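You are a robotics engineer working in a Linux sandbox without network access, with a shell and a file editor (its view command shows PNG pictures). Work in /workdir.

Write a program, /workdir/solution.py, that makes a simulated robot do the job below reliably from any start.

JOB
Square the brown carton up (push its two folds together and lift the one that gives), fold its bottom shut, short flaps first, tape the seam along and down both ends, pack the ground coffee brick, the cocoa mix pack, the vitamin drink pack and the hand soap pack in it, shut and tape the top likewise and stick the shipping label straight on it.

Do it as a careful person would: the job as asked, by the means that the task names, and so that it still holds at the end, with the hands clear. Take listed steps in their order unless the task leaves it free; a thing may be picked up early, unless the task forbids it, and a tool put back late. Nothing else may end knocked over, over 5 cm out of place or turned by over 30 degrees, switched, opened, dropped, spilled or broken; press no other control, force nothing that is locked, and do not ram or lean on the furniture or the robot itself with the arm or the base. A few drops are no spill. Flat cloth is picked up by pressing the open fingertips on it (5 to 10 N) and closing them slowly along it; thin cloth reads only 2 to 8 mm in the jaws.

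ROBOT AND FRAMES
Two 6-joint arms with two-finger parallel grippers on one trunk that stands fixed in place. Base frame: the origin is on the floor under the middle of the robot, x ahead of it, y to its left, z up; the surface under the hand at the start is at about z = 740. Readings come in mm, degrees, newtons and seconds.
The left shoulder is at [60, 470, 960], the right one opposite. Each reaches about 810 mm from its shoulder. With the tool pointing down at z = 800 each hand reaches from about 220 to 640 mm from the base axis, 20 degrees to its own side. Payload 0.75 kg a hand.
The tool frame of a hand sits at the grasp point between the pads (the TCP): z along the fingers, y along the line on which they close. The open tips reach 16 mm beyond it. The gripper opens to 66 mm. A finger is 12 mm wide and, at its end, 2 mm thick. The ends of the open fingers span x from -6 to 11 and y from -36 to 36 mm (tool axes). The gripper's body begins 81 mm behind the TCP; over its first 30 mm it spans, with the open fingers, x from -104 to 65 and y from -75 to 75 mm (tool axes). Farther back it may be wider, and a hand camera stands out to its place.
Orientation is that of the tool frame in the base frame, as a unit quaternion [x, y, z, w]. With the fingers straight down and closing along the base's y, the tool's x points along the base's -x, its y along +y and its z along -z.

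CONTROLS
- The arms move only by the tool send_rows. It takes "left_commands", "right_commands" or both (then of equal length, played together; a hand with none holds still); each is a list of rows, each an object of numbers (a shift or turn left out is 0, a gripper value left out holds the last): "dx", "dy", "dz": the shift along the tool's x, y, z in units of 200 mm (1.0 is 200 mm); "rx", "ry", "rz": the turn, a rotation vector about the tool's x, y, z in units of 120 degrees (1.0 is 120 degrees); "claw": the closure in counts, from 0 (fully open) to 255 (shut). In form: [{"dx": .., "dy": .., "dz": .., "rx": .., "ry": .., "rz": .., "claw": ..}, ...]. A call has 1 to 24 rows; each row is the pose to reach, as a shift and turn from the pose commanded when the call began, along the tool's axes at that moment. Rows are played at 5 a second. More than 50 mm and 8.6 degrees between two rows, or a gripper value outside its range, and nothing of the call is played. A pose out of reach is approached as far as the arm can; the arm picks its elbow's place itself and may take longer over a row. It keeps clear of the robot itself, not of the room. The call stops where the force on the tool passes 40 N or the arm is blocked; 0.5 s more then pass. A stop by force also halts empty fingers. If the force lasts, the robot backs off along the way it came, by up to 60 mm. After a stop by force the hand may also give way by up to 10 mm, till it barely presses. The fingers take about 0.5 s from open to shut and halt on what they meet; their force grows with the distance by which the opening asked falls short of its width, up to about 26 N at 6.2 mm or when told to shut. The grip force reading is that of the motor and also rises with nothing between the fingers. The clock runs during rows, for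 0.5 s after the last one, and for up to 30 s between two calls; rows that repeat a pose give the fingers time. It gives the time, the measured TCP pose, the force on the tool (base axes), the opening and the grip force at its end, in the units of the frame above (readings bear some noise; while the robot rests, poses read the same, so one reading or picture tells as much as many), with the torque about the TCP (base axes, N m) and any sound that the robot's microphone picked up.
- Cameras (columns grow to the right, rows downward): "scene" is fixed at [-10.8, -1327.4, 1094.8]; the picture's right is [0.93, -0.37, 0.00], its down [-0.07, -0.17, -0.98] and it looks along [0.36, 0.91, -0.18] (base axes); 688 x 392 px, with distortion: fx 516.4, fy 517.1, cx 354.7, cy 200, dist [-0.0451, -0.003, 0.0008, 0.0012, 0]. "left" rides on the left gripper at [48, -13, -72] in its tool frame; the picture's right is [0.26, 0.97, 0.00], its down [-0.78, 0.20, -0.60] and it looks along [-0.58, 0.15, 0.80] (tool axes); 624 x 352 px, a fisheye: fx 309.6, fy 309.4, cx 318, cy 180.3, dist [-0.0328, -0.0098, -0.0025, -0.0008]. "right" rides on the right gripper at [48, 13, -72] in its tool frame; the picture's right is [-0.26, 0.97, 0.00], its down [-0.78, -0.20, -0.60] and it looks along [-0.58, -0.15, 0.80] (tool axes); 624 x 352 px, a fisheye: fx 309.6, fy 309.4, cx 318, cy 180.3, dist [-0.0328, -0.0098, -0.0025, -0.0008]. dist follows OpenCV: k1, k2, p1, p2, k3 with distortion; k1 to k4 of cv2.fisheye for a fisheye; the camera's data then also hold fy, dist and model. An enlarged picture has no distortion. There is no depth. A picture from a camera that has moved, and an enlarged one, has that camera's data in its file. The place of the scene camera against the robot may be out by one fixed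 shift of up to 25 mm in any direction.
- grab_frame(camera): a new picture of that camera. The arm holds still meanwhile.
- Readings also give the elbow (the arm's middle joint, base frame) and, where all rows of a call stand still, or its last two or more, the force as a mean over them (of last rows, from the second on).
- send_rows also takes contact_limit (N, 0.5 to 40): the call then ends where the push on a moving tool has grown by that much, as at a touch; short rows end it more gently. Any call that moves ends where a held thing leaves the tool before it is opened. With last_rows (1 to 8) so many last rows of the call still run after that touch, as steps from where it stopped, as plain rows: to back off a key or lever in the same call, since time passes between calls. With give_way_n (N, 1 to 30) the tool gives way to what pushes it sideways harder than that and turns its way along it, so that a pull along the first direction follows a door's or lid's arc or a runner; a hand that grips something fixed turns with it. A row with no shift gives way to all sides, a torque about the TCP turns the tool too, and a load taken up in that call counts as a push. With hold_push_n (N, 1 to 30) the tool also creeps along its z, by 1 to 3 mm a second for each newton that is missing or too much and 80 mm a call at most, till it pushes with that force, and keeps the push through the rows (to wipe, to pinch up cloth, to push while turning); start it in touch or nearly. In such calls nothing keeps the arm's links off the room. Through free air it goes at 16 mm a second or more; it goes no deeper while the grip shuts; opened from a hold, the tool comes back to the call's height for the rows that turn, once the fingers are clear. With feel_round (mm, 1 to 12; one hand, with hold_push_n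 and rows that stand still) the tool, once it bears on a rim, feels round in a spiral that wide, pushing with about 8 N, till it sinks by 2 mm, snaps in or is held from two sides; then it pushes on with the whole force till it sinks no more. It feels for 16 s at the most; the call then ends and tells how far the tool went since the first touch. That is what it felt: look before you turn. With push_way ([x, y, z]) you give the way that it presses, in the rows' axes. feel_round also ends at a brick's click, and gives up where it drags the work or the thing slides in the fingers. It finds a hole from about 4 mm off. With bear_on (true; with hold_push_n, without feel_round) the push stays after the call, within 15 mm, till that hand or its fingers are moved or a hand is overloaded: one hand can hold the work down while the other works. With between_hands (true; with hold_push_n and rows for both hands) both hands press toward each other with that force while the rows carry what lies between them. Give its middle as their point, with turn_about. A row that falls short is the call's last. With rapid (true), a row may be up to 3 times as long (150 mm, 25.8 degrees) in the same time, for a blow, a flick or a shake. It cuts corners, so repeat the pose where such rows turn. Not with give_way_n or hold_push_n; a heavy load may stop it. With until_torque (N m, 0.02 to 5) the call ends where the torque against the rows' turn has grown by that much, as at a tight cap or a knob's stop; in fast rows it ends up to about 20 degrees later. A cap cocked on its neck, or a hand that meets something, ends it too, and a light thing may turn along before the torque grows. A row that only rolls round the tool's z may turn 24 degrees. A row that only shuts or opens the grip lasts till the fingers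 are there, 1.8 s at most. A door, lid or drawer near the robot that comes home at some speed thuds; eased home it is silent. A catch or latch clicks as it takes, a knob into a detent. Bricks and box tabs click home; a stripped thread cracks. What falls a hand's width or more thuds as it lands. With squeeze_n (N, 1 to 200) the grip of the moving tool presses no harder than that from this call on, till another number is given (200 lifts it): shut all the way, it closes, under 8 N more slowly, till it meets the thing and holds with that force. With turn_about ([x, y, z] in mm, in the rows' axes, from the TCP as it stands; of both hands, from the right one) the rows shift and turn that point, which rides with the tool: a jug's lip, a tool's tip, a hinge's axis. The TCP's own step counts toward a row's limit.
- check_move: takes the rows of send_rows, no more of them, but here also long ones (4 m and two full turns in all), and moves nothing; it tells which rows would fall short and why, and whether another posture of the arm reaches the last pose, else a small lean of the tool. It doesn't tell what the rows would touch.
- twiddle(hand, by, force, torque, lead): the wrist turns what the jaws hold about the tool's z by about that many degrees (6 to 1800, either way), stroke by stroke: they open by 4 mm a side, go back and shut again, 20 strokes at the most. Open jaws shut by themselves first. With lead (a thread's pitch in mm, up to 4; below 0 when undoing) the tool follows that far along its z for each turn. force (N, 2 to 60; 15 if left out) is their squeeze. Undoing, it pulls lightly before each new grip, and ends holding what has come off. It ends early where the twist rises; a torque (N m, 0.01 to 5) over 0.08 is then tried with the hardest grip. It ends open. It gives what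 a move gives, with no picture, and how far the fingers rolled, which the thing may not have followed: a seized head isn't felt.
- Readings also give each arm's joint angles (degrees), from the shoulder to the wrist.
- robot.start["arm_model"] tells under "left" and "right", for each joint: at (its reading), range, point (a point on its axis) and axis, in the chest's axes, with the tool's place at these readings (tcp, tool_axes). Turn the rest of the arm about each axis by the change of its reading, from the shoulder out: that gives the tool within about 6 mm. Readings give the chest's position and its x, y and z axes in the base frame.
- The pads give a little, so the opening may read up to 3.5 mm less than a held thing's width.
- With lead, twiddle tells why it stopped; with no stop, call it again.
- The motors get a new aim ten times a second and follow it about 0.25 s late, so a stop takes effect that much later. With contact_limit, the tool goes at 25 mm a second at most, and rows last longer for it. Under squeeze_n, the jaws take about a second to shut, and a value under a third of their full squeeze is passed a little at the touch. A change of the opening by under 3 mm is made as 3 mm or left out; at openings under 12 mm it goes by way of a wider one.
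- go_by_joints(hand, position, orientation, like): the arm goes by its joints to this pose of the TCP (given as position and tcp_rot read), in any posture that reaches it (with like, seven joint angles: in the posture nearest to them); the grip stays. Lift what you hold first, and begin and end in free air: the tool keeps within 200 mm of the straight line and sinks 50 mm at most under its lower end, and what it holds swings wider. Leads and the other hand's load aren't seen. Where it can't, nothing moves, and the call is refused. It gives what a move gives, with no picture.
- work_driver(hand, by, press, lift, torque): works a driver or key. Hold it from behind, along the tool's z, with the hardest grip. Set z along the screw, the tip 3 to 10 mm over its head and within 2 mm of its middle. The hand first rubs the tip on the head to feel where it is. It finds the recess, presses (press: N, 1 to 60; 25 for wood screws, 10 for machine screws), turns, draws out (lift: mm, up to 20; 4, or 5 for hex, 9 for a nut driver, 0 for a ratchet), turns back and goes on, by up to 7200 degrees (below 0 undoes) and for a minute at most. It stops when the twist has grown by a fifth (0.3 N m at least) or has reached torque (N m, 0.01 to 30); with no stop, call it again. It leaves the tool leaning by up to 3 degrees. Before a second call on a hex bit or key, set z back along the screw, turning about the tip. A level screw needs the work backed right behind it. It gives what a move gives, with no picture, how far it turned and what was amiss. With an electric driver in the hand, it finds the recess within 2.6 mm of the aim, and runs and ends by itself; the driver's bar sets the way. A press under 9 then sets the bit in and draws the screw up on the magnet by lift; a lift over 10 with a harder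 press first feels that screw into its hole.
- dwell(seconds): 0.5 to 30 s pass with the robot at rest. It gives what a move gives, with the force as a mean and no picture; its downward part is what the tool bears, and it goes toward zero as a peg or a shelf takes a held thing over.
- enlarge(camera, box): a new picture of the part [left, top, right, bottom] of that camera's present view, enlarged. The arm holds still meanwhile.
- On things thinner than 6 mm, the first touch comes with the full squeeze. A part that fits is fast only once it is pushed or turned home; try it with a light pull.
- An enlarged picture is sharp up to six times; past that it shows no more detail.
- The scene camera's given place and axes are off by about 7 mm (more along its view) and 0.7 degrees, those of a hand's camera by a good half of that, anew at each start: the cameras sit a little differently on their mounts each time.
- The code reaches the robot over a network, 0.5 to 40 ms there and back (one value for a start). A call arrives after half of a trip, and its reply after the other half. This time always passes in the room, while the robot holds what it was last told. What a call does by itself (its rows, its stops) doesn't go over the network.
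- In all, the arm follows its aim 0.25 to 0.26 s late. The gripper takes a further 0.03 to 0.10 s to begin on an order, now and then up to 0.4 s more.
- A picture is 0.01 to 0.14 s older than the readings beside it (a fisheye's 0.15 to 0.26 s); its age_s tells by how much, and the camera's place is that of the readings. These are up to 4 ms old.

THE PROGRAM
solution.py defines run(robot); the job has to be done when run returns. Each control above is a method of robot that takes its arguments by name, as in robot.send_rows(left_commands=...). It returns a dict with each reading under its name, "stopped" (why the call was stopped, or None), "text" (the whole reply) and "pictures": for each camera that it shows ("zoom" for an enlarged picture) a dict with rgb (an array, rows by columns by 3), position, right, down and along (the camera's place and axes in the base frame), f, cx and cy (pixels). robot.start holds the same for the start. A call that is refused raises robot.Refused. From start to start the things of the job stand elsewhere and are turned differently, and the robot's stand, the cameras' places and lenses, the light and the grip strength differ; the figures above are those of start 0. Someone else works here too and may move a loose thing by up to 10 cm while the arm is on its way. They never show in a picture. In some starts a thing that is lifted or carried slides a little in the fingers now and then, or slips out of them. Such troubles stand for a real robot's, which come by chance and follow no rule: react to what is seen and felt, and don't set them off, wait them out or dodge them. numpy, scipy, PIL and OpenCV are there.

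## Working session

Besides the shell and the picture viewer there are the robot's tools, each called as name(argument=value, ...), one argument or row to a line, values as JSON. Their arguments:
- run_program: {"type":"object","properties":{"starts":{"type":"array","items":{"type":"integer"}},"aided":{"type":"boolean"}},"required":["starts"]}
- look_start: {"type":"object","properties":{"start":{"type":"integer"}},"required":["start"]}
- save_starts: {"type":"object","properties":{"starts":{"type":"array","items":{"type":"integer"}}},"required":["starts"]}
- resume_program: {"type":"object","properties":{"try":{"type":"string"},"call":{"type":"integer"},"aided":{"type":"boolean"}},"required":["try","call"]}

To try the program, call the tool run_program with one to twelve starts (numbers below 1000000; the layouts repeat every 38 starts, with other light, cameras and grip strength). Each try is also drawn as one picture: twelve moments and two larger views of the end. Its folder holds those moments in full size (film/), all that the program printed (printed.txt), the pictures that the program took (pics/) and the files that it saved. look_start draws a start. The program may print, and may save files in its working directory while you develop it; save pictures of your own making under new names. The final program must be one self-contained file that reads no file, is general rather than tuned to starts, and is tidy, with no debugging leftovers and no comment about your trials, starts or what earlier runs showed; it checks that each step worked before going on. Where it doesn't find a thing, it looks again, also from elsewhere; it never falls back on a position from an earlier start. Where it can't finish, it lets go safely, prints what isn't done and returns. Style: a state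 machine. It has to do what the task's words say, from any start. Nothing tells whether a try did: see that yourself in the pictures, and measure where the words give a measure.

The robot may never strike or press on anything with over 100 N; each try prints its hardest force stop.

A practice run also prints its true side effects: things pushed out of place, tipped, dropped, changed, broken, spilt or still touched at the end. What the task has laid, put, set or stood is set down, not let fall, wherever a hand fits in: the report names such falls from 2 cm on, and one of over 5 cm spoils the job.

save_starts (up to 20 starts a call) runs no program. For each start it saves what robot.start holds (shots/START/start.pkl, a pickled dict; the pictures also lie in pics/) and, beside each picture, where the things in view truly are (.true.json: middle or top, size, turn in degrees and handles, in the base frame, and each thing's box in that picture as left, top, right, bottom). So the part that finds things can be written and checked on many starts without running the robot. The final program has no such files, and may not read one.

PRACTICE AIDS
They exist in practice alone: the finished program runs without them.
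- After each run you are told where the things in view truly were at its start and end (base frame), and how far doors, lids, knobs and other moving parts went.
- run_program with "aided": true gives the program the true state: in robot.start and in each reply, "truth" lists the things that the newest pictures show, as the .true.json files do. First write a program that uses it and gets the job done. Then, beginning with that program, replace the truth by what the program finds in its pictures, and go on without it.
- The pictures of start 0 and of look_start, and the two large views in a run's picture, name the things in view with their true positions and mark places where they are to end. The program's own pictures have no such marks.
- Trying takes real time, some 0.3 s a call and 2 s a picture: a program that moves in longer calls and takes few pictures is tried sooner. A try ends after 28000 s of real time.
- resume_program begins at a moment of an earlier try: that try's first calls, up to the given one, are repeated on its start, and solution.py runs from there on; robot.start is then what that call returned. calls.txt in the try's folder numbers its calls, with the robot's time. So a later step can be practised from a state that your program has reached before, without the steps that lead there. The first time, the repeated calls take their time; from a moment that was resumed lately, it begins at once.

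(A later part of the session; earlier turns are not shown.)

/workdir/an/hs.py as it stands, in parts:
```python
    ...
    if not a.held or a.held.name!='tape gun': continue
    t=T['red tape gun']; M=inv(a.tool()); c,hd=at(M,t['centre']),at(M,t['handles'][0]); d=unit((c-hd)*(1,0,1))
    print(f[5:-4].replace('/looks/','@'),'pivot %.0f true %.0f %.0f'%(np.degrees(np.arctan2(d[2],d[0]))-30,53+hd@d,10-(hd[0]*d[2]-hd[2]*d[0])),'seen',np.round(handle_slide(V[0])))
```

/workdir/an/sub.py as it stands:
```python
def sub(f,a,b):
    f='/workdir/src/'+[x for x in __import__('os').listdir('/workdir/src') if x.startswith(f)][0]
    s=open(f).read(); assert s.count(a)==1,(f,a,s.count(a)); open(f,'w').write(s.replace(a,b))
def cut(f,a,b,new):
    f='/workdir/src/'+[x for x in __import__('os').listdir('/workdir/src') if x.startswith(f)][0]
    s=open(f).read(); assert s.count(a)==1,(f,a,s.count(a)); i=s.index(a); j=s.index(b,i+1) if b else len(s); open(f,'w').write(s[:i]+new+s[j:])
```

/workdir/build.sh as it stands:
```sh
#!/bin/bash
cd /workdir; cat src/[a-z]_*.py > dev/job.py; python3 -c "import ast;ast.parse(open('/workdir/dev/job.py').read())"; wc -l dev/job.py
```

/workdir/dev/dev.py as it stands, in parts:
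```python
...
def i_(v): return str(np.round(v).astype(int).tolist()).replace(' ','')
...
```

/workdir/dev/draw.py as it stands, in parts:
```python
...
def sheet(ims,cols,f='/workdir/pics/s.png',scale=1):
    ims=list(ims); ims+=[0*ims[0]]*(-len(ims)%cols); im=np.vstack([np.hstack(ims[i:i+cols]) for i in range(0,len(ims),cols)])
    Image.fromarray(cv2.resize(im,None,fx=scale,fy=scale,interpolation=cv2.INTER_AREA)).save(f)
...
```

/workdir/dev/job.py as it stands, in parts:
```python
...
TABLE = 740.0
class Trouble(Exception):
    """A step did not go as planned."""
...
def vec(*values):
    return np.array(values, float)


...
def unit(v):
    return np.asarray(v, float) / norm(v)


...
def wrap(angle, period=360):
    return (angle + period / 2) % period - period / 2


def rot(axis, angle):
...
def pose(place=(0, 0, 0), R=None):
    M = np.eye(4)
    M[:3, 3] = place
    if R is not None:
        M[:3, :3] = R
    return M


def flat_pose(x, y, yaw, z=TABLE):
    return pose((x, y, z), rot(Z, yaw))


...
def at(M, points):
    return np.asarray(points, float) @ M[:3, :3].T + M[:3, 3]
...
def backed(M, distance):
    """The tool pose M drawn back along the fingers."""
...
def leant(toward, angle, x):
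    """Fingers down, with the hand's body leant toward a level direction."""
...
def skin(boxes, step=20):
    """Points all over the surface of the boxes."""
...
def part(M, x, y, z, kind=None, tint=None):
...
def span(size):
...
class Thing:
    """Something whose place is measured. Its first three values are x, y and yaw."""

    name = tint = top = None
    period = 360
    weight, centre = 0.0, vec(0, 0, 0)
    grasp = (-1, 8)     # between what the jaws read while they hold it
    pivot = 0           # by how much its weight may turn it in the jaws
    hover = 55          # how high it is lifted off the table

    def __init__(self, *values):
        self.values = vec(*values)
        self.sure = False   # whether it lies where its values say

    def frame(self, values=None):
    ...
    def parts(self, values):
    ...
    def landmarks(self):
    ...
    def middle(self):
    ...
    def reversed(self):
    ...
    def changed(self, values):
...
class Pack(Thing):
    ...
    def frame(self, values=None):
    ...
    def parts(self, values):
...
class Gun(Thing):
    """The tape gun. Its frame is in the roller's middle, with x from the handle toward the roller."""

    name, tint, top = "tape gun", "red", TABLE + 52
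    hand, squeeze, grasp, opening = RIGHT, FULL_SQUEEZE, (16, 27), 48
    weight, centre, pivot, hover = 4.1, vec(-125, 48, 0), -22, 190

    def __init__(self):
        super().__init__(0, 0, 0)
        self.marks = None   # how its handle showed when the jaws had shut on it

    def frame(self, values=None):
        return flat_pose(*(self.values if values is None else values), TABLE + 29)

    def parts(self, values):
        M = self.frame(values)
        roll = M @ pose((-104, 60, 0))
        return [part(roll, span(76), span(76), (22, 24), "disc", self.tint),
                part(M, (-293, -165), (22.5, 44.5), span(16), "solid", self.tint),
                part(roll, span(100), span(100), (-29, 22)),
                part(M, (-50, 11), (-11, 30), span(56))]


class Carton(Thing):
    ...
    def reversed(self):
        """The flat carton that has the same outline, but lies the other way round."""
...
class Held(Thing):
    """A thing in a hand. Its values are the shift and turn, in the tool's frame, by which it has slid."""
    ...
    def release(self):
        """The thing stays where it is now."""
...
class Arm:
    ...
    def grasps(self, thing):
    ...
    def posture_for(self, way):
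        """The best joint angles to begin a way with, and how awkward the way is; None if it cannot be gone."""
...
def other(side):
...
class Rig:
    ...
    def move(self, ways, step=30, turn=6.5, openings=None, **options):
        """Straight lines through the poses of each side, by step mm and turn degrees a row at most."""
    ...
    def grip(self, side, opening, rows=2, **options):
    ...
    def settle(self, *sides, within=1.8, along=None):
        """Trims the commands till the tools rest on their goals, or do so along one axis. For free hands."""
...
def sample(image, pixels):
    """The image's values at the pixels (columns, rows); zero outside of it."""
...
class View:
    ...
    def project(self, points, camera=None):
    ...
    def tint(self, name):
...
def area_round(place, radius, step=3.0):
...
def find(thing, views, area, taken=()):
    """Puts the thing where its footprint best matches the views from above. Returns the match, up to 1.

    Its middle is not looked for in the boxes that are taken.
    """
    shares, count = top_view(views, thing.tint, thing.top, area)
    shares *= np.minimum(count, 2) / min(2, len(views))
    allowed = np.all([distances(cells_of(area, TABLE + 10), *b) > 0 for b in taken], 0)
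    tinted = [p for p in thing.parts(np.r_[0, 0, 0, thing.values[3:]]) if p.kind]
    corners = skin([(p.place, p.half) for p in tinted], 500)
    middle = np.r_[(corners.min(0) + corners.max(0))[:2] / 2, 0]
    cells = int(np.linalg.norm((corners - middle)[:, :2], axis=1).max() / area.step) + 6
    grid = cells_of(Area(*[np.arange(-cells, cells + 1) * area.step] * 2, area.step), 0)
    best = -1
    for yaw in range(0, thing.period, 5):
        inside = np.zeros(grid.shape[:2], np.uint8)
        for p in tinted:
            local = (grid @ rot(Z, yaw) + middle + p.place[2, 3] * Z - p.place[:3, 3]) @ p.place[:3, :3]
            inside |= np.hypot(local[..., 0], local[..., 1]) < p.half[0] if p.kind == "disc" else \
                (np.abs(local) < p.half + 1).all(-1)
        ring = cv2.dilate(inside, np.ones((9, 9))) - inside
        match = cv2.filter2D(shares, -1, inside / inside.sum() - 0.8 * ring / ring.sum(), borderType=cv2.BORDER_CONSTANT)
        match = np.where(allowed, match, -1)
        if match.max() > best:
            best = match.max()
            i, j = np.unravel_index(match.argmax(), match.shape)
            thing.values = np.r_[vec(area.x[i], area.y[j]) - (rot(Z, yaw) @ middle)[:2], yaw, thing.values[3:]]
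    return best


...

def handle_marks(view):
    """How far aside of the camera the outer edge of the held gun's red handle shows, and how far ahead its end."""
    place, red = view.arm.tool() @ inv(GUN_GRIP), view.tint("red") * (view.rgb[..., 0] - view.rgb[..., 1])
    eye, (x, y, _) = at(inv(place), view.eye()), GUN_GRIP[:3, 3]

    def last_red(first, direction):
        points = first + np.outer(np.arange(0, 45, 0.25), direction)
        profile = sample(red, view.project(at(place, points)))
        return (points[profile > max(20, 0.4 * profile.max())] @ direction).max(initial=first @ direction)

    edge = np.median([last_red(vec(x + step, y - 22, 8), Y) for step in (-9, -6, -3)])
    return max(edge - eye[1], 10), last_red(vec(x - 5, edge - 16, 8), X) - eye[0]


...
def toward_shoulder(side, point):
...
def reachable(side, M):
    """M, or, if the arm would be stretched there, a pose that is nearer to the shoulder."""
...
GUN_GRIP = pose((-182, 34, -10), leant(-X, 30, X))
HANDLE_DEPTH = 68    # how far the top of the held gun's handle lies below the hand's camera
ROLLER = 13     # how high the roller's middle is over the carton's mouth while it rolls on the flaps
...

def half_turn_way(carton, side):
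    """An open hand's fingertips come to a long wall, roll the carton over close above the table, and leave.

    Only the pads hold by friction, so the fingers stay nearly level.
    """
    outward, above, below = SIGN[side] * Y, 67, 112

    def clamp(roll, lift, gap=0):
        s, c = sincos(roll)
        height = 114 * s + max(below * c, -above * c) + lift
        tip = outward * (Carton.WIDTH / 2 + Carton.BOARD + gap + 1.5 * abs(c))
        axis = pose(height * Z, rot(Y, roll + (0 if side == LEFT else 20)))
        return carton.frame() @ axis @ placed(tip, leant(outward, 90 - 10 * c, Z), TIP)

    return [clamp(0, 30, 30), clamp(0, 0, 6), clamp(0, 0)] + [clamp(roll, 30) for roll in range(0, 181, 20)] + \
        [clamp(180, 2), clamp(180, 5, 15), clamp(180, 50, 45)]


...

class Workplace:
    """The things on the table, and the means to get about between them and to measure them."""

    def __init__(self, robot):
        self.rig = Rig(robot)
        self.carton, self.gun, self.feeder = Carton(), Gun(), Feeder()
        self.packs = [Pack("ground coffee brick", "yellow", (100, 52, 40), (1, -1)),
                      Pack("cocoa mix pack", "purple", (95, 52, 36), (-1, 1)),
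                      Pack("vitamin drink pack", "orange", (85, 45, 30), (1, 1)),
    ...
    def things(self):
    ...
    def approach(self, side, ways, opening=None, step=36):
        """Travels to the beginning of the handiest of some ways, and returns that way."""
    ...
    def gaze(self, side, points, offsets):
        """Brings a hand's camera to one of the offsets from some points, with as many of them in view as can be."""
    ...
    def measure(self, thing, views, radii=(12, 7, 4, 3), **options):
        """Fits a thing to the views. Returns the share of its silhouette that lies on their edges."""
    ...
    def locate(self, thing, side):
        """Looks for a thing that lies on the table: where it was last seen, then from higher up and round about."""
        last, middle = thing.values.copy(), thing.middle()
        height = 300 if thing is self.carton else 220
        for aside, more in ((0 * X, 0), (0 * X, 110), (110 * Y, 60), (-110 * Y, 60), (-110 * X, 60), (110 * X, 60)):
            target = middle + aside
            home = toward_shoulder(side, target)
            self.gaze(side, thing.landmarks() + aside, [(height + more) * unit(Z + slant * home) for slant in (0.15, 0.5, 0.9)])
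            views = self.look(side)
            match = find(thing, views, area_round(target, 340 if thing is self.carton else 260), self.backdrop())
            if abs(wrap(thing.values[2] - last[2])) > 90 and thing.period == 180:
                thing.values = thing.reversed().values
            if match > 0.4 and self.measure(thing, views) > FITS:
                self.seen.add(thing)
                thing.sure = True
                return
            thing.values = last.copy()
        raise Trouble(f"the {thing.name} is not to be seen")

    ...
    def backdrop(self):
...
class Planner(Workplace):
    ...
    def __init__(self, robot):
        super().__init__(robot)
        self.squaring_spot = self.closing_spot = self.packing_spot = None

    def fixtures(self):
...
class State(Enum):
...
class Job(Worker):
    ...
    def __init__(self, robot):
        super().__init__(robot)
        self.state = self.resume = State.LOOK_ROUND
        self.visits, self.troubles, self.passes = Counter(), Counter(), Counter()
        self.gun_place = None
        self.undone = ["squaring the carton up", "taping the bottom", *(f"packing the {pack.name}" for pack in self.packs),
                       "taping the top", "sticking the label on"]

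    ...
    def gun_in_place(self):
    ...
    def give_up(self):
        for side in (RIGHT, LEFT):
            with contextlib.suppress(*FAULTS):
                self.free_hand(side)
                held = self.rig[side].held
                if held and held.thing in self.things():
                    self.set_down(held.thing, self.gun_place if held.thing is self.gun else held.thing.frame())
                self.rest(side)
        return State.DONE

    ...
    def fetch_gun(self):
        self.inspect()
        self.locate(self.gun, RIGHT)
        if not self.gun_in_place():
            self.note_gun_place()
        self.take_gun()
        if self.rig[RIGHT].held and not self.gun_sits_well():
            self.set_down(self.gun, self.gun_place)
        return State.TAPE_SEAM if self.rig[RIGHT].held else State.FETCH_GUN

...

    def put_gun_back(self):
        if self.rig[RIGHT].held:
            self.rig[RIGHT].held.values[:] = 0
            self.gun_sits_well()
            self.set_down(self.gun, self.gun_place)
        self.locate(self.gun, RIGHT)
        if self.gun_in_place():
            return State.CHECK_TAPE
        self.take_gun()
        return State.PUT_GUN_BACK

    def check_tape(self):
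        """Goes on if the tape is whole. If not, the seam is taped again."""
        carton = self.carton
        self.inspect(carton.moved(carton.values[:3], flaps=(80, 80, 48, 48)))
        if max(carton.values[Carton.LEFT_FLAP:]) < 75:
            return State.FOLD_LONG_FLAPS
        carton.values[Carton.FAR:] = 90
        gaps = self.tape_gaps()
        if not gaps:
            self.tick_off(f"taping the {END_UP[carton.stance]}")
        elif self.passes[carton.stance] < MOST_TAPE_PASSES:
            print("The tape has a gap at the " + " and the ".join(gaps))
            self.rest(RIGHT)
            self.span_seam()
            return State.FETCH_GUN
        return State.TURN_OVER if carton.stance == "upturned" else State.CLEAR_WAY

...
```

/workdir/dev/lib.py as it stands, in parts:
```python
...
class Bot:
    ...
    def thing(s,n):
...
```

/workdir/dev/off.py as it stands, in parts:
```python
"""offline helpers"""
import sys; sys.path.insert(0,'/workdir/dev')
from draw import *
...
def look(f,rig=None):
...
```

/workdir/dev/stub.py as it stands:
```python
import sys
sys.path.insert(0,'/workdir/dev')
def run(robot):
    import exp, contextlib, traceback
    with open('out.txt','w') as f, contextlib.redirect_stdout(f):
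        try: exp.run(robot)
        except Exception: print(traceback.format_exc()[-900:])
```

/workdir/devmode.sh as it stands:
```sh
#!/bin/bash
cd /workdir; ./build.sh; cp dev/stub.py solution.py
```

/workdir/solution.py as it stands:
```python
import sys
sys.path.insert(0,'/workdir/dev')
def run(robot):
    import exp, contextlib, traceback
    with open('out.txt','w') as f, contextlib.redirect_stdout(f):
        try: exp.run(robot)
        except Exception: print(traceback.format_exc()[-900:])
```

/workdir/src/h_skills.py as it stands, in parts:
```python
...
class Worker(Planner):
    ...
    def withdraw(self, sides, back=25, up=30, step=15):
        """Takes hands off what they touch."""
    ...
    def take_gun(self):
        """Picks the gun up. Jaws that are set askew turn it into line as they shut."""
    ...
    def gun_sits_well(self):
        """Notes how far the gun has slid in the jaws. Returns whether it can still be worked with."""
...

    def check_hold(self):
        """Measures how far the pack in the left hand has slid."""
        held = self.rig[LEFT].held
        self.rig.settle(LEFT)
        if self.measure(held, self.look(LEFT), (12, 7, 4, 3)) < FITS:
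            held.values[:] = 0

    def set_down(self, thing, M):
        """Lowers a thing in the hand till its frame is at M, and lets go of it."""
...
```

View /workdir/pics/s.png

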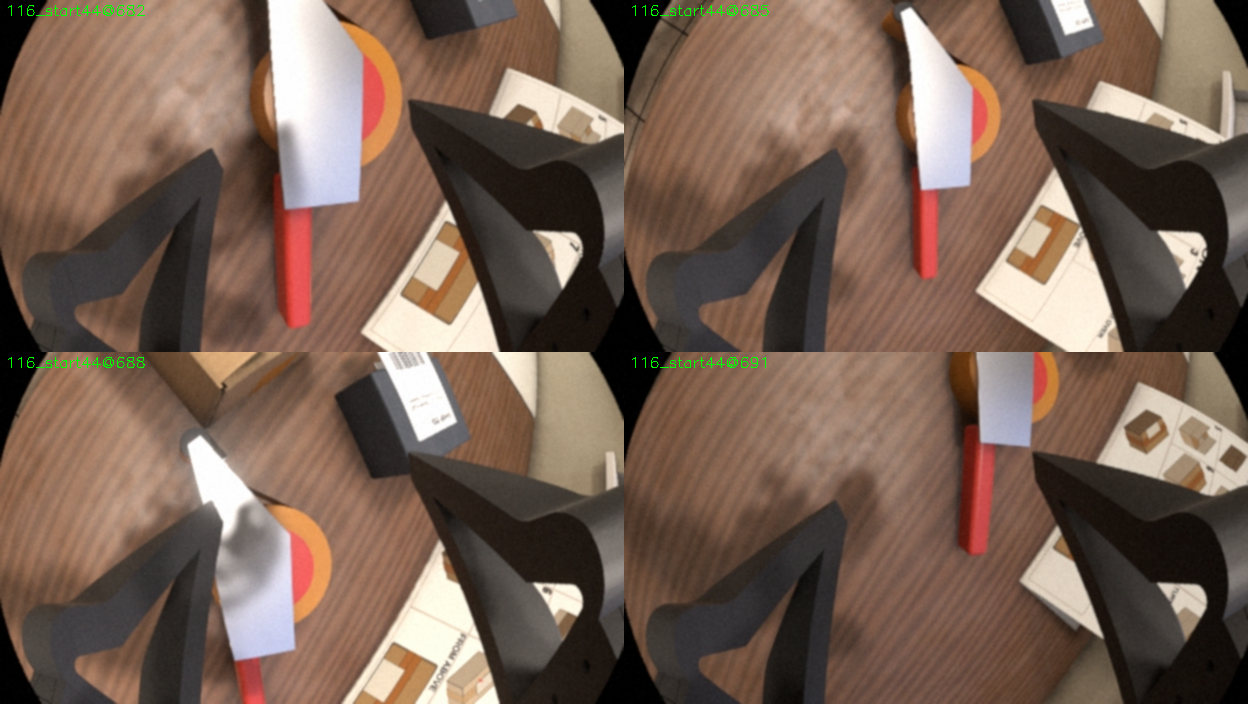

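```bash
cd /workdir && grep -H "left the tool" runs/*/out.txt runs/*/printed.txt 2>/dev/null | cut -c1-150; sed -n '167,185p' runs/116_start44/out.txt | cut -c1-170; sed -n 1,200p src/a_geometry.py | grep -n "^def \|^[A-Z_]* *=" | head -70
```

```text
runs/038_start18/out.txt:   ! 103 ['stopped in row 8 (right hand): the held thing left the tool; the commanded pose is now the measured one']
runs/051_start18/out.txt:   ! 223 ['stopped in row 12 (right hand): the held thing left the tool; the commanded pose is now the measured one']
runs/053_start18/out.txt:   ! 307 ['stopped in row 4 (left hand): the held thing left the tool; the commanded pose is now the measured one']
runs/090_start2/out.txt:   ! 204 stopped in row 6 (left hand): the held thing left the tool; the commanded pose is now the measured one
runs/090_start2/out.txt:MAKE_ROOM: stopped in row 6 (left hand): the held thing left the tool; the commanded pose is now the measured one
runs/090_start5/out.txt:   ! 51 stopped in row 5 (left hand): the held thing left the tool; the commanded pose is now the measured one
runs/090_start5/out.txt:MAKE_ROOM: stopped in row 5 (left hand): the held thing left the tool; the commanded pose is now the measured one
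runs/091_start1/out.txt:   ! 51 stopped in row 1 (left hand): the held thing left the tool; the commanded pose is now the measured one
runs/091_start1/out.txt:MAKE_ROOM: stopped in row 1 (left hand): the held thing left the tool; the commanded pose is now the measured one
runs/092_start1/out.txt:   ! 696 stopped in row 6 (right hand): the held thing left the tool; the commanded pose is now the measured one
runs/092_start1/out.txt:TAPE_SEAM: stopped in row 6 (right hand): the held thing left the tool; the commanded pose is now the measured one
runs/092_start5/out.txt:   ! 49 stopped in row 6 (left hand): the held thing left the tool; the commanded pose is now the measured one
runs/092_start5/out.txt:MAKE_ROOM: stopped in row 6 (left hand): the held thing left the tool; the commanded pose is now the measured one
runs/092_start5/out.txt:   ! 83 stopped in row 6 (left hand): the held thing left the tool; the commanded pose is now the measured one
runs/092_start5/out.txt:MAKE_ROOM: stopped in row 6 (left hand): the held thing left the tool; the commanded pose is now the measured one
runs/096_start1/out.txt:   ! 84 stopped in row 5 (left hand): the held thing left the tool; the commanded pose is now the measured one
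runs/096_start1/out.txt:MAKE_ROOM: stopped in row 5 (left hand): the held thing left the tool; the commanded pose is now the measured one
runs/096_start10/out.txt:   ! 329 stopped in row 13 (right hand): the held thing left the tool; the commanded pose is now the measured one
runs/096_start10/out.txt:PUT_GUN_BACK: stopped in row 13 (right hand): the held thing left the tool; the commanded pose is now the measured one
runs/096_start12/out.txt:   ! 65 stopped in row 6 (left hand): the held thing left the tool; the commanded pose is now the measured one
runs/096_start12/out.txt:MAKE_ROOM: stopped in row 6 (left hand): the held thing left the tool; the commanded pose is now the measured one
runs/096_start12/out.txt:   ! 330 stopped in row 4 (right hand): the held thing left the tool; the commanded pose is now the measured one
runs/096_start12/out.txt:PUT_GUN_BACK: stopped in row 4 (right hand): the held thing left the tool; the commanded pose is now the measured one
runs/096_start5/out.txt:   ! 490 stopped in row 14 (right hand): the held thing left the tool; the commanded pose is now the measured one
runs/096_start5/out.txt:PUT_GUN_BACK: stopped in row 14 (right hand): the held thing left the tool; the commanded pose is now the measured one
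runs/096_start9/out.txt:   ! 1049 stopped in row 6 (right hand): the held thing left the tool; the commanded pose is now the measured one
runs/096_start9/out.txt:TAPE_SEAM: stopped in row 6 (right hand): the held thing left the tool; the commanded pose is now the measured one
runs/099_start10/out.txt:   ! 329 stopped in row 13 (right hand): the held thing left the tool; the commanded pose is now the measured one
runs/099_start10/out.txt:PUT_GUN_BACK: stopped in row 13 (right hand): the held thing left the tool; the commanded pose is now the measured one
runs/102_start10/out.txt:   ! 336 stopped in row 11 (right hand): the held thing left the tool; the commanded pose is now the measured one
runs/102_start10/out.txt:PUT_GUN_BACK: stopped in row 11 (right hand): the held thing left the tool; the commanded pose is now the measured one
runs/110_start13/out.txt:   ! 285 stopped in row 1 (right hand): the held thing left the tool; the commanded pose is now the measured one
runs/110_start13/out.txt:TAPE_SEAM: stopped in row 1 (right hand): the held thing left the tool; the commanded pose is now the measured one
runs/111_start13/out.txt:   ! 285 stopped in row 1 (right hand): the held thing left the tool; the commanded pose is now the measured one
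runs/111_start13/out.txt:TAPE_SEAM: stopped in row 1 (right hand): the held thing left the tool; the commanded pose is now the measured one
runs/116_start41/out.txt:   ! 72 stopped in row 6 (left hand): the held thing left the tool; the commanded pose is now the measured one
runs/116_start41/out.txt:MAKE_ROOM: stopped in row 6 (left hand): the held thing left the tool; the commanded pose is now the measured one
runs/116_start41/out.txt:   ! 733 stopped in row 8 (right hand): the held thing left the tool; the commanded pose is now the measured one
runs/116_start41/out.txt:PUT_GUN_BACK: stopped in row 8 (right hand): the held thing left the tool; the commanded pose is now the measured one
runs/116_start44/out.txt:   ! 672 stopped in row 15 (right hand): the held thing left the tool; the commanded pose is now the measured one
runs/116_start44/out.txt:TAPE_SEAM: stopped in row 15 (right hand): the held thing left the tool; the commanded pose is now the measured one
runs/115_start38/printed.txt:MAKE_ROOM: stopped in row 6 (left hand): the held thing left the tool; the commanded pose is now the measured one
668 t=1174 TAPE_SEAM
  671 roller [263,-94,126] true [290,-92,105] tilt 109 lag [184,-269,-32] w21.8 box [-3,2,0,92]
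   ! 672 stopped in row 15 (right hand): the held thing left the tool; the commanded pose is now the measured one
  672 roller [143,-51,94] true [220,-113,109] tilt 121 lag [0,0,0] w0.0 box [-3,2,0,92]
TAPE_SEAM: stopped in row 15 (right hand): the held thing left the tool; the commanded pose is now the measured one
672 t=1185 RECOVER
679 t=1197 PUT_GUN_BACK
PUT_GUN_BACK: the tape gun is not to be seen
697 t=1219 RECOVER
703 t=1227 PUT_GUN_BACK
PUT_GUN_BACK: the tape gun is not to be seen
721 t=1250 RECOVER
727 t=1258 PUT_GUN_BACK
PUT_GUN_BACK: the tape gun is not to be seen
745 t=1280 RECOVER
751 t=1288 PUT_GUN_BACK
PUT_GUN_BACK: the tape gun is not to be seen
769 t=1310 RECOVER
775 t=1318 PUT_GUN_BACK
20:SIDES = (LEFT, RIGHT)
21:SIGN = {LEFT: 1, RIGHT: -1}
22:TABLE = 740.0
33:def vec(*values):
37:def norm(v):
41:def unit(v):
45:def sincos(angle):
49:def wrap(angle, period=360):
53:def rot(axis, angle):
62:def turn_vector(R):
66:def turn_matrix(v):
70:def pose(place=(0, 0, 0), R=None):
78:def flat_pose(x, y, yaw, z=TABLE):
82:def yaw_of(M):
86:def inv(M):
90:def at(M, points):
94:def shift(M, by):
98:def backed(M, distance):
103:def about(M, point, axis, angle):
108:def aim(z, x):
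115:def leant(toward, angle, x):
121:def placed(point, R, tool_point):
126:def gap_between(A, B):
131:def between(A, B, shares):
136:def dense(way, step=25, turn=10):
145:def box(M, x, y, z):
151:def grown(boxes, by):
155:def rod(a, b, radius):
161:def skin(boxes, step=20):
171:def distances(points, M, half):
177:def clearance(points, boxes, enough=100.0):
187:def hidden(eye, points, boxes, slack=1.0):
```

```bash
cd /workdir && sed -n 60,284p src/a_geometry.py
```

```text
def turn_vector(R):
    return np.degrees(Rotation.from_matrix(R).as_rotvec())


def turn_matrix(v):
    return rot(v, norm(v)) if norm(v) > 1e-9 else np.eye(3)


def pose(place=(0, 0, 0), R=None):
    M = np.eye(4)
    M[:3, 3] = place
    if R is not None:
        M[:3, :3] = R
    return M


def flat_pose(x, y, yaw, z=TABLE):
    return pose((x, y, z), rot(Z, yaw))


def yaw_of(M):
    return math.degrees(math.atan2(M[1, 0], M[0, 0]))


def inv(M):
    return pose(-M[:3, :3].T @ M[:3, 3], M[:3, :3].T)


def at(M, points):
    return np.asarray(points, float) @ M[:3, :3].T + M[:3, 3]


def shift(M, by):
    return pose(M[:3, 3] + by, M[:3, :3])


def backed(M, distance):
    """The tool pose M drawn back along the fingers."""
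    return shift(M, -distance * M[:3, 2])


def about(M, point, axis, angle):
    R = rot(axis, angle)
    return pose(point + R @ (M[:3, 3] - point), R @ M[:3, :3])


def aim(z, x):
    """The orientation with this z axis whose x axis is nearest to x."""
    z = unit(z)
    x = unit(x - z * (x @ z))
    return np.column_stack([x, np.cross(z, x), z])


def leant(toward, angle, x):
    """Fingers down, with the hand's body leant toward a level direction."""
    s, c = sincos(angle)
    return aim(-s * unit(toward) - c * Z, x)


def placed(point, R, tool_point):
    """The tool pose with orientation R that puts a point of the tool at the given place."""
    return pose(point - R @ tool_point, R)


def gap_between(A, B):
    cosine = (np.trace(A[:3, :3].T @ B[:3, :3]) - 1) / 2
    return norm(A[:3, 3] - B[:3, 3]), math.degrees(math.acos(min(1.0, max(-1.0, cosine))))


def between(A, B, shares):
    turn = turn_vector(A[:3, :3].T @ B[:3, :3])
    return [pose(A[:3, 3] + (B[:3, 3] - A[:3, 3]) * t, A[:3, :3] @ turn_matrix(turn * t)) for t in shares]


def dense(way, step=25, turn=10):
    """Poses in small steps along a way of straight lines."""
    poses = way[:1]
    for A, B in zip(way, way[1:]):
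        count = max(1, math.ceil(max(np.divide(gap_between(A, B), (step, turn)))))
        poses += between(A, B, np.arange(1, count + 1) / count)
    return poses


def box(M, x, y, z):
    """A box that spans the given ranges in frame M, as (pose of its middle, half sizes)."""
    ranges = np.array([x, y, z], float)
    return M @ pose(ranges.mean(1)), np.abs(ranges[:, 1] - ranges[:, 0]) / 2


def grown(boxes, by):
    return [(M, half + by) for M, half in boxes]


def rod(a, b, radius):
    """A square bar from a to b."""
    R = aim(b - a, X if abs(unit(b - a)[0]) < 0.8 else Y)
    return box(pose(a, R), (-radius, radius), (-radius, radius), (0, norm(b - a)))


def skin(boxes, step=20):
    """Points all over the surface of the boxes."""
    points = []
    for M, half in boxes:
        axes = [np.linspace(-1, 1, max(2, int(math.ceil(2 * h / step)) + 1)) for h in half]
        grid = np.stack(np.meshgrid(*axes), -1).reshape(-1, 3)
        points.append(at(M, grid[np.abs(grid).max(1) > 0.999] * half))
    return np.concatenate(points)


def distances(points, M, half):
    """From each point to a box, below zero inside of it."""
    d = np.abs((points - M[:3, 3]) @ M[:3, :3]) - half
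    return np.sqrt((np.maximum(d, 0) ** 2).sum(-1)) + np.minimum(d.max(-1), 0)


def clearance(points, boxes, enough=100.0):
    """The least distance from the points to the boxes, up to enough."""
    middle = points.mean(0)
    radius = np.linalg.norm(points - middle, axis=1).max()
    for M, half in boxes:
        if distances(middle, M, half) - radius < enough:
            enough = min(enough, distances(points, M, half).min())
    return enough


def hidden(eye, points, boxes, slack=1.0):
    """Which points have a box between them and the eye."""
    way = points - eye
    end = 1 - slack / np.linalg.norm(way, axis=1)
    blocked = np.zeros(len(points), bool)
    for M, half in boxes:
        start = (eye - M[:3, 3]) @ M[:3, :3]
        along = way @ M[:3, :3]
        along = np.where(np.abs(along) < 1e-9, 1e-9, along)
        a, b = (-half - start) / along, (half - start) / along
        enter, leave = np.minimum(a, b).max(1), np.maximum(a, b).min(1)
        blocked |= (enter < leave) & (leave > 0) & (enter < end)
    return blocked


# ---------------------------------------------------------------------------------------------
# Kinematics
# ---------------------------------------------------------------------------------------------

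SHOULDER = {LEFT: vec(60, 470, 960), RIGHT: vec(60, -470, 960)}
UPPER_ARM, FOREARM, WRIST_TO_TCP = vec(60, 0, 300), 300.0, 200.0
JOINT_RANGE = np.array([[-175, 175], [-104, 70], [2, 178], [-175, 175], [-105, 126], [-175, 175]], float)
TOOL_AXES = np.array([[0, 0, 1], [0, 1, 0], [-1, 0, 0]], float)
TIP = vec(2.5, 0, 16)
OPEN, SHUT, FULL_SQUEEZE = 66.0, 0.0, 200


def links(side, q):
    """The tool's pose, and a point on each joint's axis with that axis."""
    s = -SIGN[side]
    R0 = rot(Z, s * q[0])
    elbow = SHOULDER[side] + R0 @ rot(Y, q[1]) @ UPPER_ARM
    R2 = R0 @ rot(Y, q[1] + q[2] - 90)
    wrist = elbow + FOREARM * R2[:, 0]
    R3 = R2 @ rot(X, s * q[3])
    R5 = R3 @ rot(Y, q[4]) @ rot(X, s * q[5])
    points = np.array([SHOULDER[side], SHOULDER[side], elbow, wrist, wrist, wrist])
    axes = np.array([s * Z, R0[:, 1], R0[:, 1], s * R2[:, 0], R3[:, 1], s * R5[:, 0]])
    return pose(wrist + WRIST_TO_TCP * R5[:, 0], R5 @ TOOL_AXES), points, axes


def forward(side, q):
    return links(side, q)[0]


def jacobian(side, q):
    """The tool's shift (mm) and turn (rad) for one rad at each joint."""
    tool, points, axes = links(side, q)
    return np.vstack([np.cross(axes, tool[:3, 3] - points).T, axes.T])


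def inverse(side, M):
    """The two sets of joint angles for a tool pose; none if it is out of reach."""
    s = -SIGN[side]
    w = M[:3, 3] - WRIST_TO_TCP * M[:3, 2] - SHOULDER[side]
    upper, d = norm(UPPER_ARM), norm(w)
    if not 30 < d < upper + FOREARM - 0.1:
        return []
    bend = math.degrees(math.atan2(UPPER_ARM[0], UPPER_ARM[2]))
    q0 = math.degrees(math.atan2(w[1], w[0]))
    q1 = 90 - bend - math.degrees(math.asin(w[2] / d) + math.acos((upper**2 + d**2 - FOREARM**2) / (2 * upper * d)))
    q2 = 180 + bend - math.degrees(math.acos((upper**2 + FOREARM**2 - d**2) / (2 * upper * FOREARM)))
    R = (rot(Z, q0) @ rot(Y, q1 + q2 - 90)).T @ M[:3, :3] @ TOOL_AXES.T
    q3 = math.degrees(math.atan2(R[1, 0], -R[2, 0]))
    q4 = math.degrees(math.acos(min(1.0, max(-1.0, R[0, 0]))))
    q5 = math.degrees(math.atan2(R[0, 1], R[0, 2]))
    return [vec(s * q0, q1, q2, s * q3, q4, s * q5), vec(s * q0, q1, q2, s * wrap(q3 + 180), -q4, s * wrap(q5 + 180))]


def joint_margin(q):
    """By about how many degrees the joints stay within their ranges, and the wrist in front of the shoulder."""
    ahead = (rot(Y, q[1]) @ UPPER_ARM)[0] + FOREARM * sincos(q[1] + q[2])[0]
    return min(np.minimum(q - JOINT_RANGE[:, 0], JOINT_RANGE[:, 1] - q).min(), (ahead - 60) / 4)


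def reach(side, M):
    """How far the wrist is from the shoulder."""
    return norm(M[:3, 3] - WRIST_TO_TCP * M[:3, 2] - SHOULDER[side])


def nominal_mount(side):
    s = SIGN[side]
    return pose((48, -13 * s, -72), aim(vec(-0.58, 0.15 * s, 0.8), vec(0.26 * s, 0.97, 0)))


def finger_boxes(M, opening, spare=0.0):
    sections = (((16, 0), (-6, 11), 7), ((0, -20), (-12, 15), 15), ((-20, -40), (-17, 20), 28),
                ((-40, -81), (-22, 24), 35))
    return [box(M, (x[0] - spare, x[1] + spare), (s * (opening / 2 - spare), s * (opening / 2 + thick + spare)),
                (z[0] + spare, z[1])) for s in (-1, 1) for z, x, thick in sections]


def hand_boxes(M, opening):
    return finger_boxes(M, opening) + [
        box(M, (-30, 30), (-75, 75), (-81, -108)),      # rail
        box(M, (-104, -30), (-23, 23), (-81, -138)),    # housing
        box(M, (30, 65), (-26, 26), (-62, -111)),       # camera
        box(M, (-38, 38), (-38, 38), (-108, -225))]     # wrist
```

```bash
cd /workdir && cat dev/draw.py && cat > an/g3.py <<'E'
import sys; sys.path.insert(0,'/workdir/dev')
from off import *
ims=[]
for n in (682,685,688,691):
    j,T,V=look(f'runs/116_start44/looks/{n:04d}.pkl'); t=T['red tape gun']; v=V[0]
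    if n==682: print(t, j.gun.values, j.gun_place[:3,3])
    c,h=vec(*t['centre']),vec(*t['handles'][0])
    yaw=np.degrees(np.arctan2(*(c-h)[1::-1]))+np.degrees(np.arctan2(17,93))
    G=flat_pose(*c[:2],yaw,TABLE+25)@pose(R=rot(X,180))@pose((142,-51,0))
    g=np.stack(np.meshgrid(np.arange(-320,40,.5),np.arange(-30,130,.5),[0.],indexing='xy'),-1)[:,:,0]
    for z in (-29,-12):
        im=np.ascontiguousarray(sample(v.rgb,v.project(at(G,g+z*Z))).astype(np.uint8))
        for x in range(-300,40,50): cv2.line(im,((x+320)*2,0),((x+320)*2,320),(0,255,0),1); cv2.putText(im,str(x),((x+320)*2,10),0,.35,(0,255,255))
        for y in range(0,130,25): cv2.line(im,(0,(y+30)*2),(720,(y+30)*2),(0,255,0),1); cv2.putText(im,str(y),(0,(y+30)*2),0,.35,(0,255,255))
        if n!=691: ims.append(im)
sheet(ims,2)
E
python3 an/g3.py
```

```text
from job import *
from PIL import Image
def overlay(view,things,scale=1,screens=(),radius=4,plain=0,tint=None):
    im=view.rgb.copy()
    if tint: im=im*.4+view.tint(tint)[...,None]*150
    im[cv2.Canny(view.free.astype(np.uint8)*255,1,2)>0]=(0,0,255)
    im=cv2.resize(im.clip(0,255).astype(np.uint8),None,fx=scale,fy=scale,interpolation=cv2.INTER_CUBIC)
    for t in things:
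        o=Outline(view,t,[b for u in things if u is not t for b in u.boxes()]+list(screens))
        if len(o.pixels)<4: continue
        off,ok=o.edges(radius,plain)
        for p,d,k in zip(o.pixels,off,ok): cv2.circle(im,tuple(int(x) for x in np.round((p+.5)*scale-.5)),1,(0,255,0) if k and abs(d)<1.5 else (255,0,255),-1)
    return im
def sheet(ims,cols,f='/workdir/pics/s.png',scale=1):
    ims=list(ims); ims+=[0*ims[0]]*(-len(ims)%cols); im=np.vstack([np.hstack(ims[i:i+cols]) for i in range(0,len(ims),cols)])
    Image.fromarray(cv2.resize(im,None,fx=scale,fy=scale,interpolation=cv2.INTER_AREA)).save(f)
def ortho(views,z,screens=()):
    P=np.stack(np.meshgrid(np.arange(1000,50,-4.),np.arange(800,-1000,-4.),[z],indexing='ij'),-1)[:,:,0]; S=[]
    for v in views:
        c=sample(v.rgb,v.project(P)); c[~v.sees(P.reshape(-1,3),screens).reshape(P.shape[:2])]=np.nan; S.append(c)
    import warnings
    with warnings.catch_warnings():
        warnings.simplefilter('ignore'); im=np.nan_to_num(np.nanmedian(S,0)).astype(np.uint8)
    for x in range(100,1000,100): im[(1000-x)//4,::4]=255
    for y in range(-900,800,100): im[::4 if y else 1,(800-y)//4]=255
    return im
{'name': 'red tape gun', 'centre': [565.0, -306.0, 767.0], 'size': [307.0, 125.0, 58.0], 'yaw': 123.0, 'tilt': 176, 'foot_top_z': [727.0, 808.0], 'handles': [[601.0, -394.0, 761.0]]} [ 479.9 -173.5  136.3] [ 674.8 -686.5  769. ]
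```

View /workdir/pics/s.png

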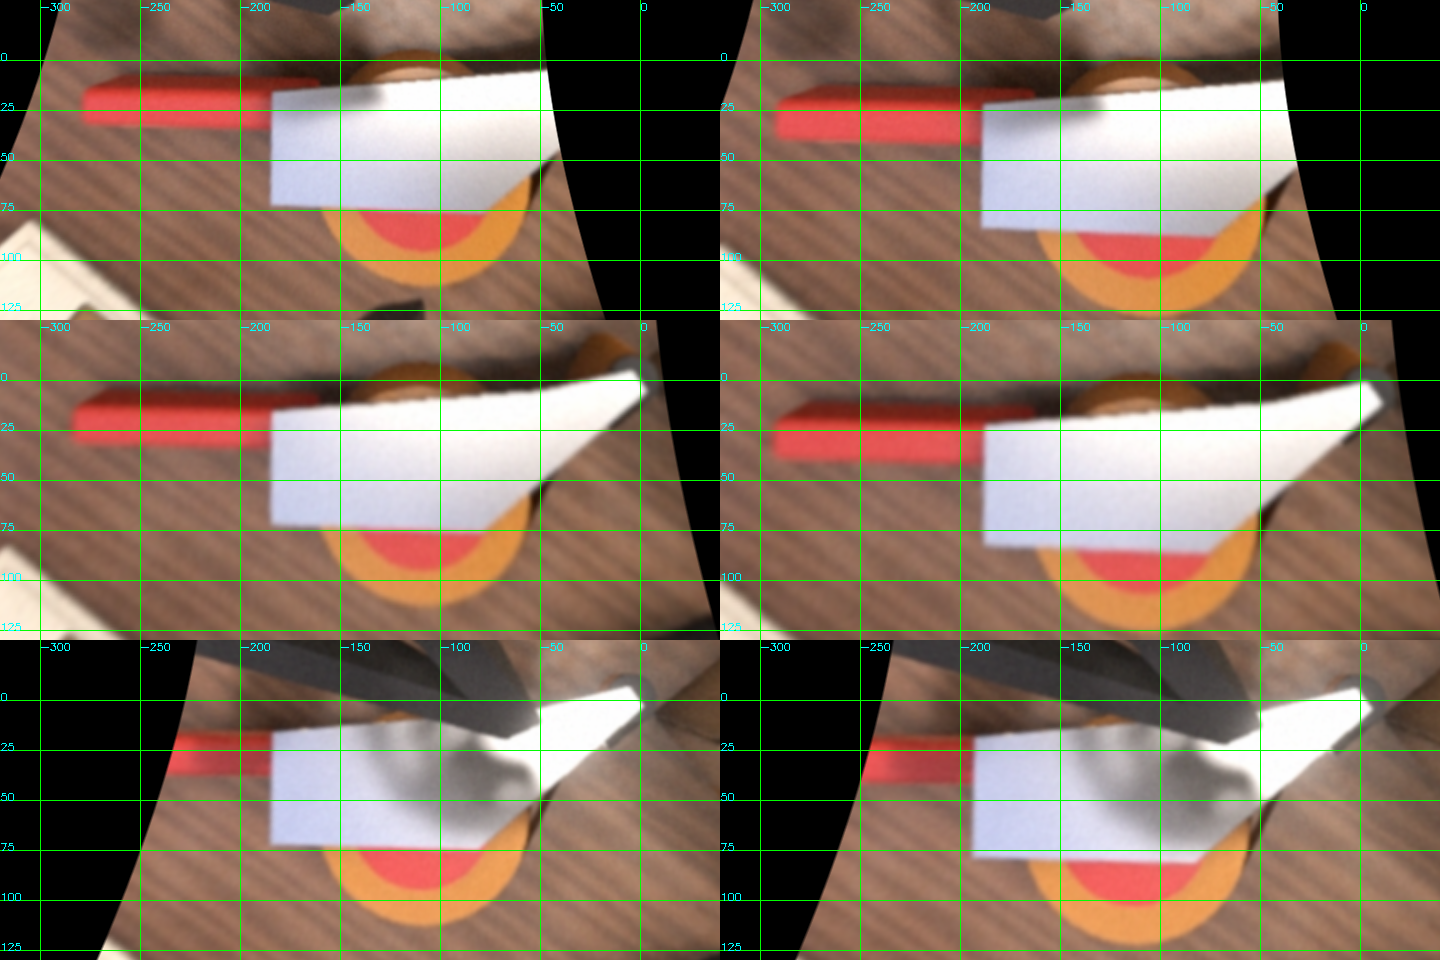

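```bash
cd /workdir && python3 - <<'E'
import sys; sys.path.insert(0,'an')
from sub import *
sub('b','''    period = 360
    weight''','''    period, overturned = 360, False
    weight''')
sub('b','''        return flat_pose(*(self.values if values is None else values), TABLE + 29)
''','''        M = flat_pose(*(self.values if values is None else values), TABLE + 29)
        return M @ pose(7 * Z, rot(Y, -3.7) @ rot(X, 180)) if self.overturned else M
''')
sub('b','''        roll = M @ pose((-104, 60, 0))
        return [part(roll, span(76), span(76), (22, 24), "disc", self.tint),
                part(M, (-293, -165), (22.5, 44.5), span(16), "solid", self.tint),
                part(roll, span(100), span(100), (-29, 22)),
                part(M, (-50, 11), (-11, 30), span(56))]
''','''        roll = M @ pose((-104, 60, 0))
        return [part(roll, span(76), span(76), (-24, -22) if self.overturned else (22, 24), "disc", self.tint),
                part(M, (-293, -165), (22.5, 44.5), span(16), "solid", self.tint),
                part(roll, span(100), span(100), span(44)),
                part(M, (-50, 11), (-11, 30), span(56)),
                part(M, (-187, -60), (17, 78), (-30, -22))]
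''')
sub('b','''"""The tape gun. Its frame is in the roller's middle, with x from the handle toward the roller."""''',
 '''"""The tape gun. Its frame is in the roller's middle, with x from the handle toward the roller.

    It lies on its side plate. Overturned, it has the plate on top, which hides most of the roll's red hub.
    """''')
sub('d','''    tinted = [p for p in thing.parts(np.r_[0, 0, 0, thing.values[3:]]) if p.kind]
    corners = skin([(p.place, p.half) for p in tinted], 500)
''','''    parts = sorted(thing.parts(np.r_[0, 0, 0, thing.values[3:]]), key=lambda p: p.place[2, 3] + p.half[2])
    corners = skin([(p.place, p.half) for p in parts if p.kind], 500)
''')
sub('d','''        for p in tinted:
            local = (grid @ rot(Z, yaw) + middle + p.place[2, 3] * Z - p.place[:3, 3]) @ p.place[:3, :3]
            inside |= np.hypot(local[..., 0], local[..., 1]) < p.half[0] if p.kind == "disc" else \\
                (np.abs(local) < p.half + 1).all(-1)
''','''        for p in parts:
            local = (grid @ rot(Z, yaw) + middle + p.place[2, 3] * Z - p.place[:3, 3]) @ p.place[:3, :3]
            disc = np.hypot(local[..., 0], local[..., 1]) < p.half[0]
            inside[disc if p.kind == "disc" else (np.abs(local) < p.half + 1).all(-1)] = bool(p.kind)
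''')
sub('d','''def handle_marks(view):''','''def hub_shows(gun, view):
    """Whether the lying gun's red hub shows on the side of the handle where it should."""
    rim = at(gun.parts(gun.values)[0].place, [(along, 28, 0) for along in (-12, 0, 12)])
    return sample(view.tint("red"), view.project(rim)).max() > 0.6


def handle_marks(view):''')
cut('f','''        last, middle = thing.values.copy(), thing.middle()''','''        raise Trouble(f"the {thing.name} is not to be seen")''','''        middle = thing.middle()
        height, radius = (300, 340) if thing is self.carton else (220, 260)
        for aside, more in ((0 * X, 0), (0 * X, 110), (110 * Y, 60), (-110 * Y, 60), (-110 * X, 60), (110 * X, 60)):
            home = toward_shoulder(side, middle + aside)
            self.gaze(side, thing.landmarks() + aside, [(height + more) * unit(Z + slant * home) for slant in (0.15, 0.5, 0.9)])
            views = self.look(side)
            for overturned in (False, True) if thing is self.gun else (False,):
                twin = thing.changed(thing.values)
                twin.overturned = overturned
                match = find(twin, views, area_round(middle + aside, radius), self.backdrop())
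                if abs(wrap(twin.values[2] - thing.values[2])) > 90 and thing.period == 180:
                    twin = twin.reversed()
                if match > 0.4 and self.measure(twin, views) > FITS and (thing is not self.gun or hub_shows(twin, views[0])):
                    thing.values, thing.overturned, thing.sure = twin.values, overturned, True
                    self.seen.add(thing)
                    return
''')
sub('e','''def half_turn_way(''','''def tail_grip(place, facing, raised, lean, lift=0):
    """The hand's pose on the tail of a gun that is raised from its place about its head, and pivots in the jaws.

    The hand leans toward the tail's side. With facing 1 its camera is on the head's side, with -1 on the other.
    """
    heading, head = unit(place[:3, 0] * (1, 1, 0)), np.r_[at(place, (5, 34, 0))[:2], TABLE]
    point = head + rot(np.cross(Z, heading), raised) @ (at(place, TAIL) - head)
    return reachable(RIGHT, pose(point + lift * Z, leant(-heading, lean, facing * heading)))


def hanging_way(place, facing, lean, last_lean):
    """The hand comes to a lying gun's tail, and lifts it till the gun hangs from it."""
    M = tail_grip(place, facing, 0, lean, 1)
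    return [backed(M, 50), M, tail_grip(place, facing, 0, last_lean, HANGING)]


def laying_way(place, facing):
    """The hand tips the hanging gun forward, sets its head on the table and lowers its tail."""
    stages = (0, -20, HANGING), (0, 45, HANGING), (76, 45, 40), (76, 45, 4), (60, 44, 0), (45, 41, 0), (30, 37, 0), (15, 33, 0)
    return [tail_grip(place, facing, *stage) for stage in (*stages, (0, 30, -3))]


def half_turn_way(''')
sub('e','''HANDLE_DEPTH = 68 ''','''TAIL, HANGING = vec(-262, 34, 0), 305   # where the gun is taken to turn it over, and how far that is lifted
HANDLE_DEPTH = 68 ''')
sub('h','''    def check_hold(self):''','''    def hang_gun(self):
        """Takes the overturned gun by its tail, and lifts it till it hangs."""
        rig, gun, arm = self.rig, self.gun, self.rig[RIGHT]
        facings = [facing for facing in (1, -1) if arm.posture_for(laying_way(self.gun_place, -facing))]
        way = self.approach(RIGHT, [hanging_way(gun.frame(), facing, lean, last) for facing in facings
                                    for lean in (30, 10, -15) for last in (30, 0, -30)], gun.opening)
        rig.move({RIGHT: backed(way[1], 27)}, 15)
        rig.settle(RIGHT)
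        rig.move({RIGHT: way[1]}, 9)
        rig.grip(RIGHT, SHUT, squeeze_n=gun.squeeze)
        if not arm.grasps(gun):
            raise Trouble("the tape gun is not in the jaws")
        hanging = pose(way[2][:3, 3], rot(np.cross(Z, gun.frame()[:3, 0]), 85) @ gun.frame()[:3, :3]) @ pose(-TAIL)
        arm.held = Held(gun, arm, inv(way[2]) @ hanging)
        rig.move({RIGHT: way[2]}, 10)

    def put_gun_down(self):
        """Puts the gun in the hand down at its place. One that hangs by its tail is laid over on its plate."""
        rig, gun, held = self.rig, self.gun, self.rig[RIGHT].held
        if not gun.overturned:
            held.values[:] = 0
            self.gun_sits_well()
            return self.set_down(gun, self.gun_place)
        facing = np.sign(held.taken[1, 1]) * np.sign(inv(GUN_GRIP)[1, 1])
        way = self.approach(RIGHT, [laying_way(self.gun_place, facing)], step=24)
        rig.move({RIGHT: way[1:3]}, 16, 4)
        rig.move({RIGHT: way[3:]}, 10)
        gun.overturned, held.taken = False, inv(way[-1]) @ self.gun_place
        held.release()
        rig.grip(RIGHT, gun.opening, 3, squeeze_n=FULL_SQUEEZE)
        self.withdraw([RIGHT], 50, 0)

    def check_hold(self):''')
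sub('g','''        self.squaring_spot = self.closing_spot = self.packing_spot = None
''','''        self.squaring_spot = self.closing_spot = self.packing_spot = self.gun_place = None
''')
sub('i','''        self.gun_place = None
''','')
cut('i','''    def put_gun_back(self):''','''    def check_tape(self):''','''    def put_gun_back(self):
        """Brings the gun to its place, also one that has slipped out. The job goes on without one that is lost."""
        if self.rig[RIGHT].held:
            self.put_gun_down()
        try:
            self.locate(self.gun, RIGHT)
        except Lost as lost:
            print(lost)
            return State.CHECK_TAPE
        if self.gun.overturned:
            self.hang_gun()
        elif self.gun_in_place():
            return State.CHECK_TAPE
        else:
            self.take_gun()
        return State.PUT_GUN_BACK

''')
sub('i','''                if held and held.thing in self.things():
                    self.set_down(held.thing, self.gun_place if held.thing is self.gun else held.thing.frame())
''','''                if held and held.thing is self.gun:
                    self.put_gun_down()
                elif held and held.thing in self.packs:
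                    self.set_down(held.thing, held.thing.frame())
''')
sub('i','''        self.locate(self.gun, RIGHT)
        if not self.gun_in_place():
''','''        self.locate(self.gun, RIGHT)
        if self.gun.overturned:
            return State.PUT_GUN_BACK
        if not self.gun_in_place():
''')
sub('f','''        raise Trouble(f"the {thing.name} is not to be seen")''','''        raise Lost(f"the {thing.name} is not to be seen")''')
sub('f','''class Workplace:''','''class Lost(Trouble):
    """A thing was looked for in vain."""


class Workplace:''')
E
cat > dev/cfg.py <<'E'
STOP=('CHECK_TAPE','RECOVER'); TRACE=('PUT_GUN_BACK',); HELP=False; START=6; PICS=None; FINE=6
E
./devmode.sh; cat > an/g4.py <<'E'
import sys; sys.path.insert(0,'/workdir/dev')
from off import *
for f in [f'runs/116_start44/looks/{n:04d}.pkl' for n in (656,682,685,688,691,694,697)]:
    j,T,V=look(f); j.__class__=Job; o=''
    for ov in (False,True):
        t=j.gun.changed(j.gun.values); t.overturned=ov
        m=find(t,V,area_round(j.gun.middle(),260),j.backdrop()); s=j.measure(t,V)
        o+=f' | {ov} {m:.2f} {s:.2f} {hub_shows(t,V[0])} {i_(at(t.frame(),(-235,34,0)))} {t.values[2]:.0f}'
    print(f[-8:],o,T['red tape gun']['handles'])
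    if '0685' in f: G=t.frame()
a=j.rig[RIGHT]
for fc in (1,-1):
    print(fc,a.posture_for(laying_way(j.gun_place,-fc)),[i_(M[:3,3]) for M in laying_way(j.gun_place,-fc)])
    for l in (30,10,-15):
        print('  ',[(lambda r:r and int(r[0]))(a.posture_for(hanging_way(G,fc,l,k))) for k in (30,0,-30)])
E
python3 an/g4.py
```

```text
2856 dev/job.py
0656.pkl  | False 0.85 0.91 True [434,-687,769] 9 | True 0.63 0.86 False [443,-687,761] 188 [[435.0, -686.0, 769.0]]
0682.pkl  | False 0.29 0.67 False [591,-385,769] 302 | True 0.77 0.68 True [603,-398,761] 124 [[601.0, -394.0, 761.0]]
0685.pkl  | False 0.29 0.54 False [591,-386,769] 302 | True 0.79 0.87 True [603,-398,761] 124 [[601.0, -394.0, 761.0]]
0688.pkl  | False 0.22 0.08 False [591,-242,769] 264 | True 0.50 0.56 True [603,-399,761] 124 [[601.0, -394.0, 761.0]]
0691.pkl  | False 0.31 0.04 False [589,-257,769] 256 | True 0.82 0.61 True [599,-396,761] 122 [[601.0, -394.0, 761.0]]
0694.pkl  | False 0.29 0.50 False [596,-395,769] 123 | True 0.63 0.44 False [612,-413,761] 300 [[601.0, -394.0, 761.0]]
0697.pkl  | False 0.06 0.00 False [478,-371,769] 40 | True 0.13 0.12 False [570,-241,761] 131 [[601.0, -394.0, 761.0]]
1 (np.float64(127.57388678358205), array([-27.8,  24.4,  55.2,  -9.7, 117. , -42.7])) ['[411,-694,1074]', '[411,-694,1074]', '[638,-658,1046]', '[638,-658,1010]', '[567,-669,986]', '[508,-678,949]', '[460,-686,899]', '[427,-691,837]', '[411,-694,766]']
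   [None, None, None]
   [215, 171, 167]
   [222, 109, 104]
-1 (np.float64(137.80171225655104), array([-27.8,  24.4,  55.2,  -9.7, 117. , 137.3])) ['[411,-694,1074]', '[411,-694,1074]', '[638,-658,1046]', '[638,-658,1010]', '[567,-669,986]', '[508,-678,949]', '[460,-686,899]', '[427,-691,837]', '[411,-694,766]']
   [None, None, None]
   [246, 203, 198]
   [244, 131, 127]
```

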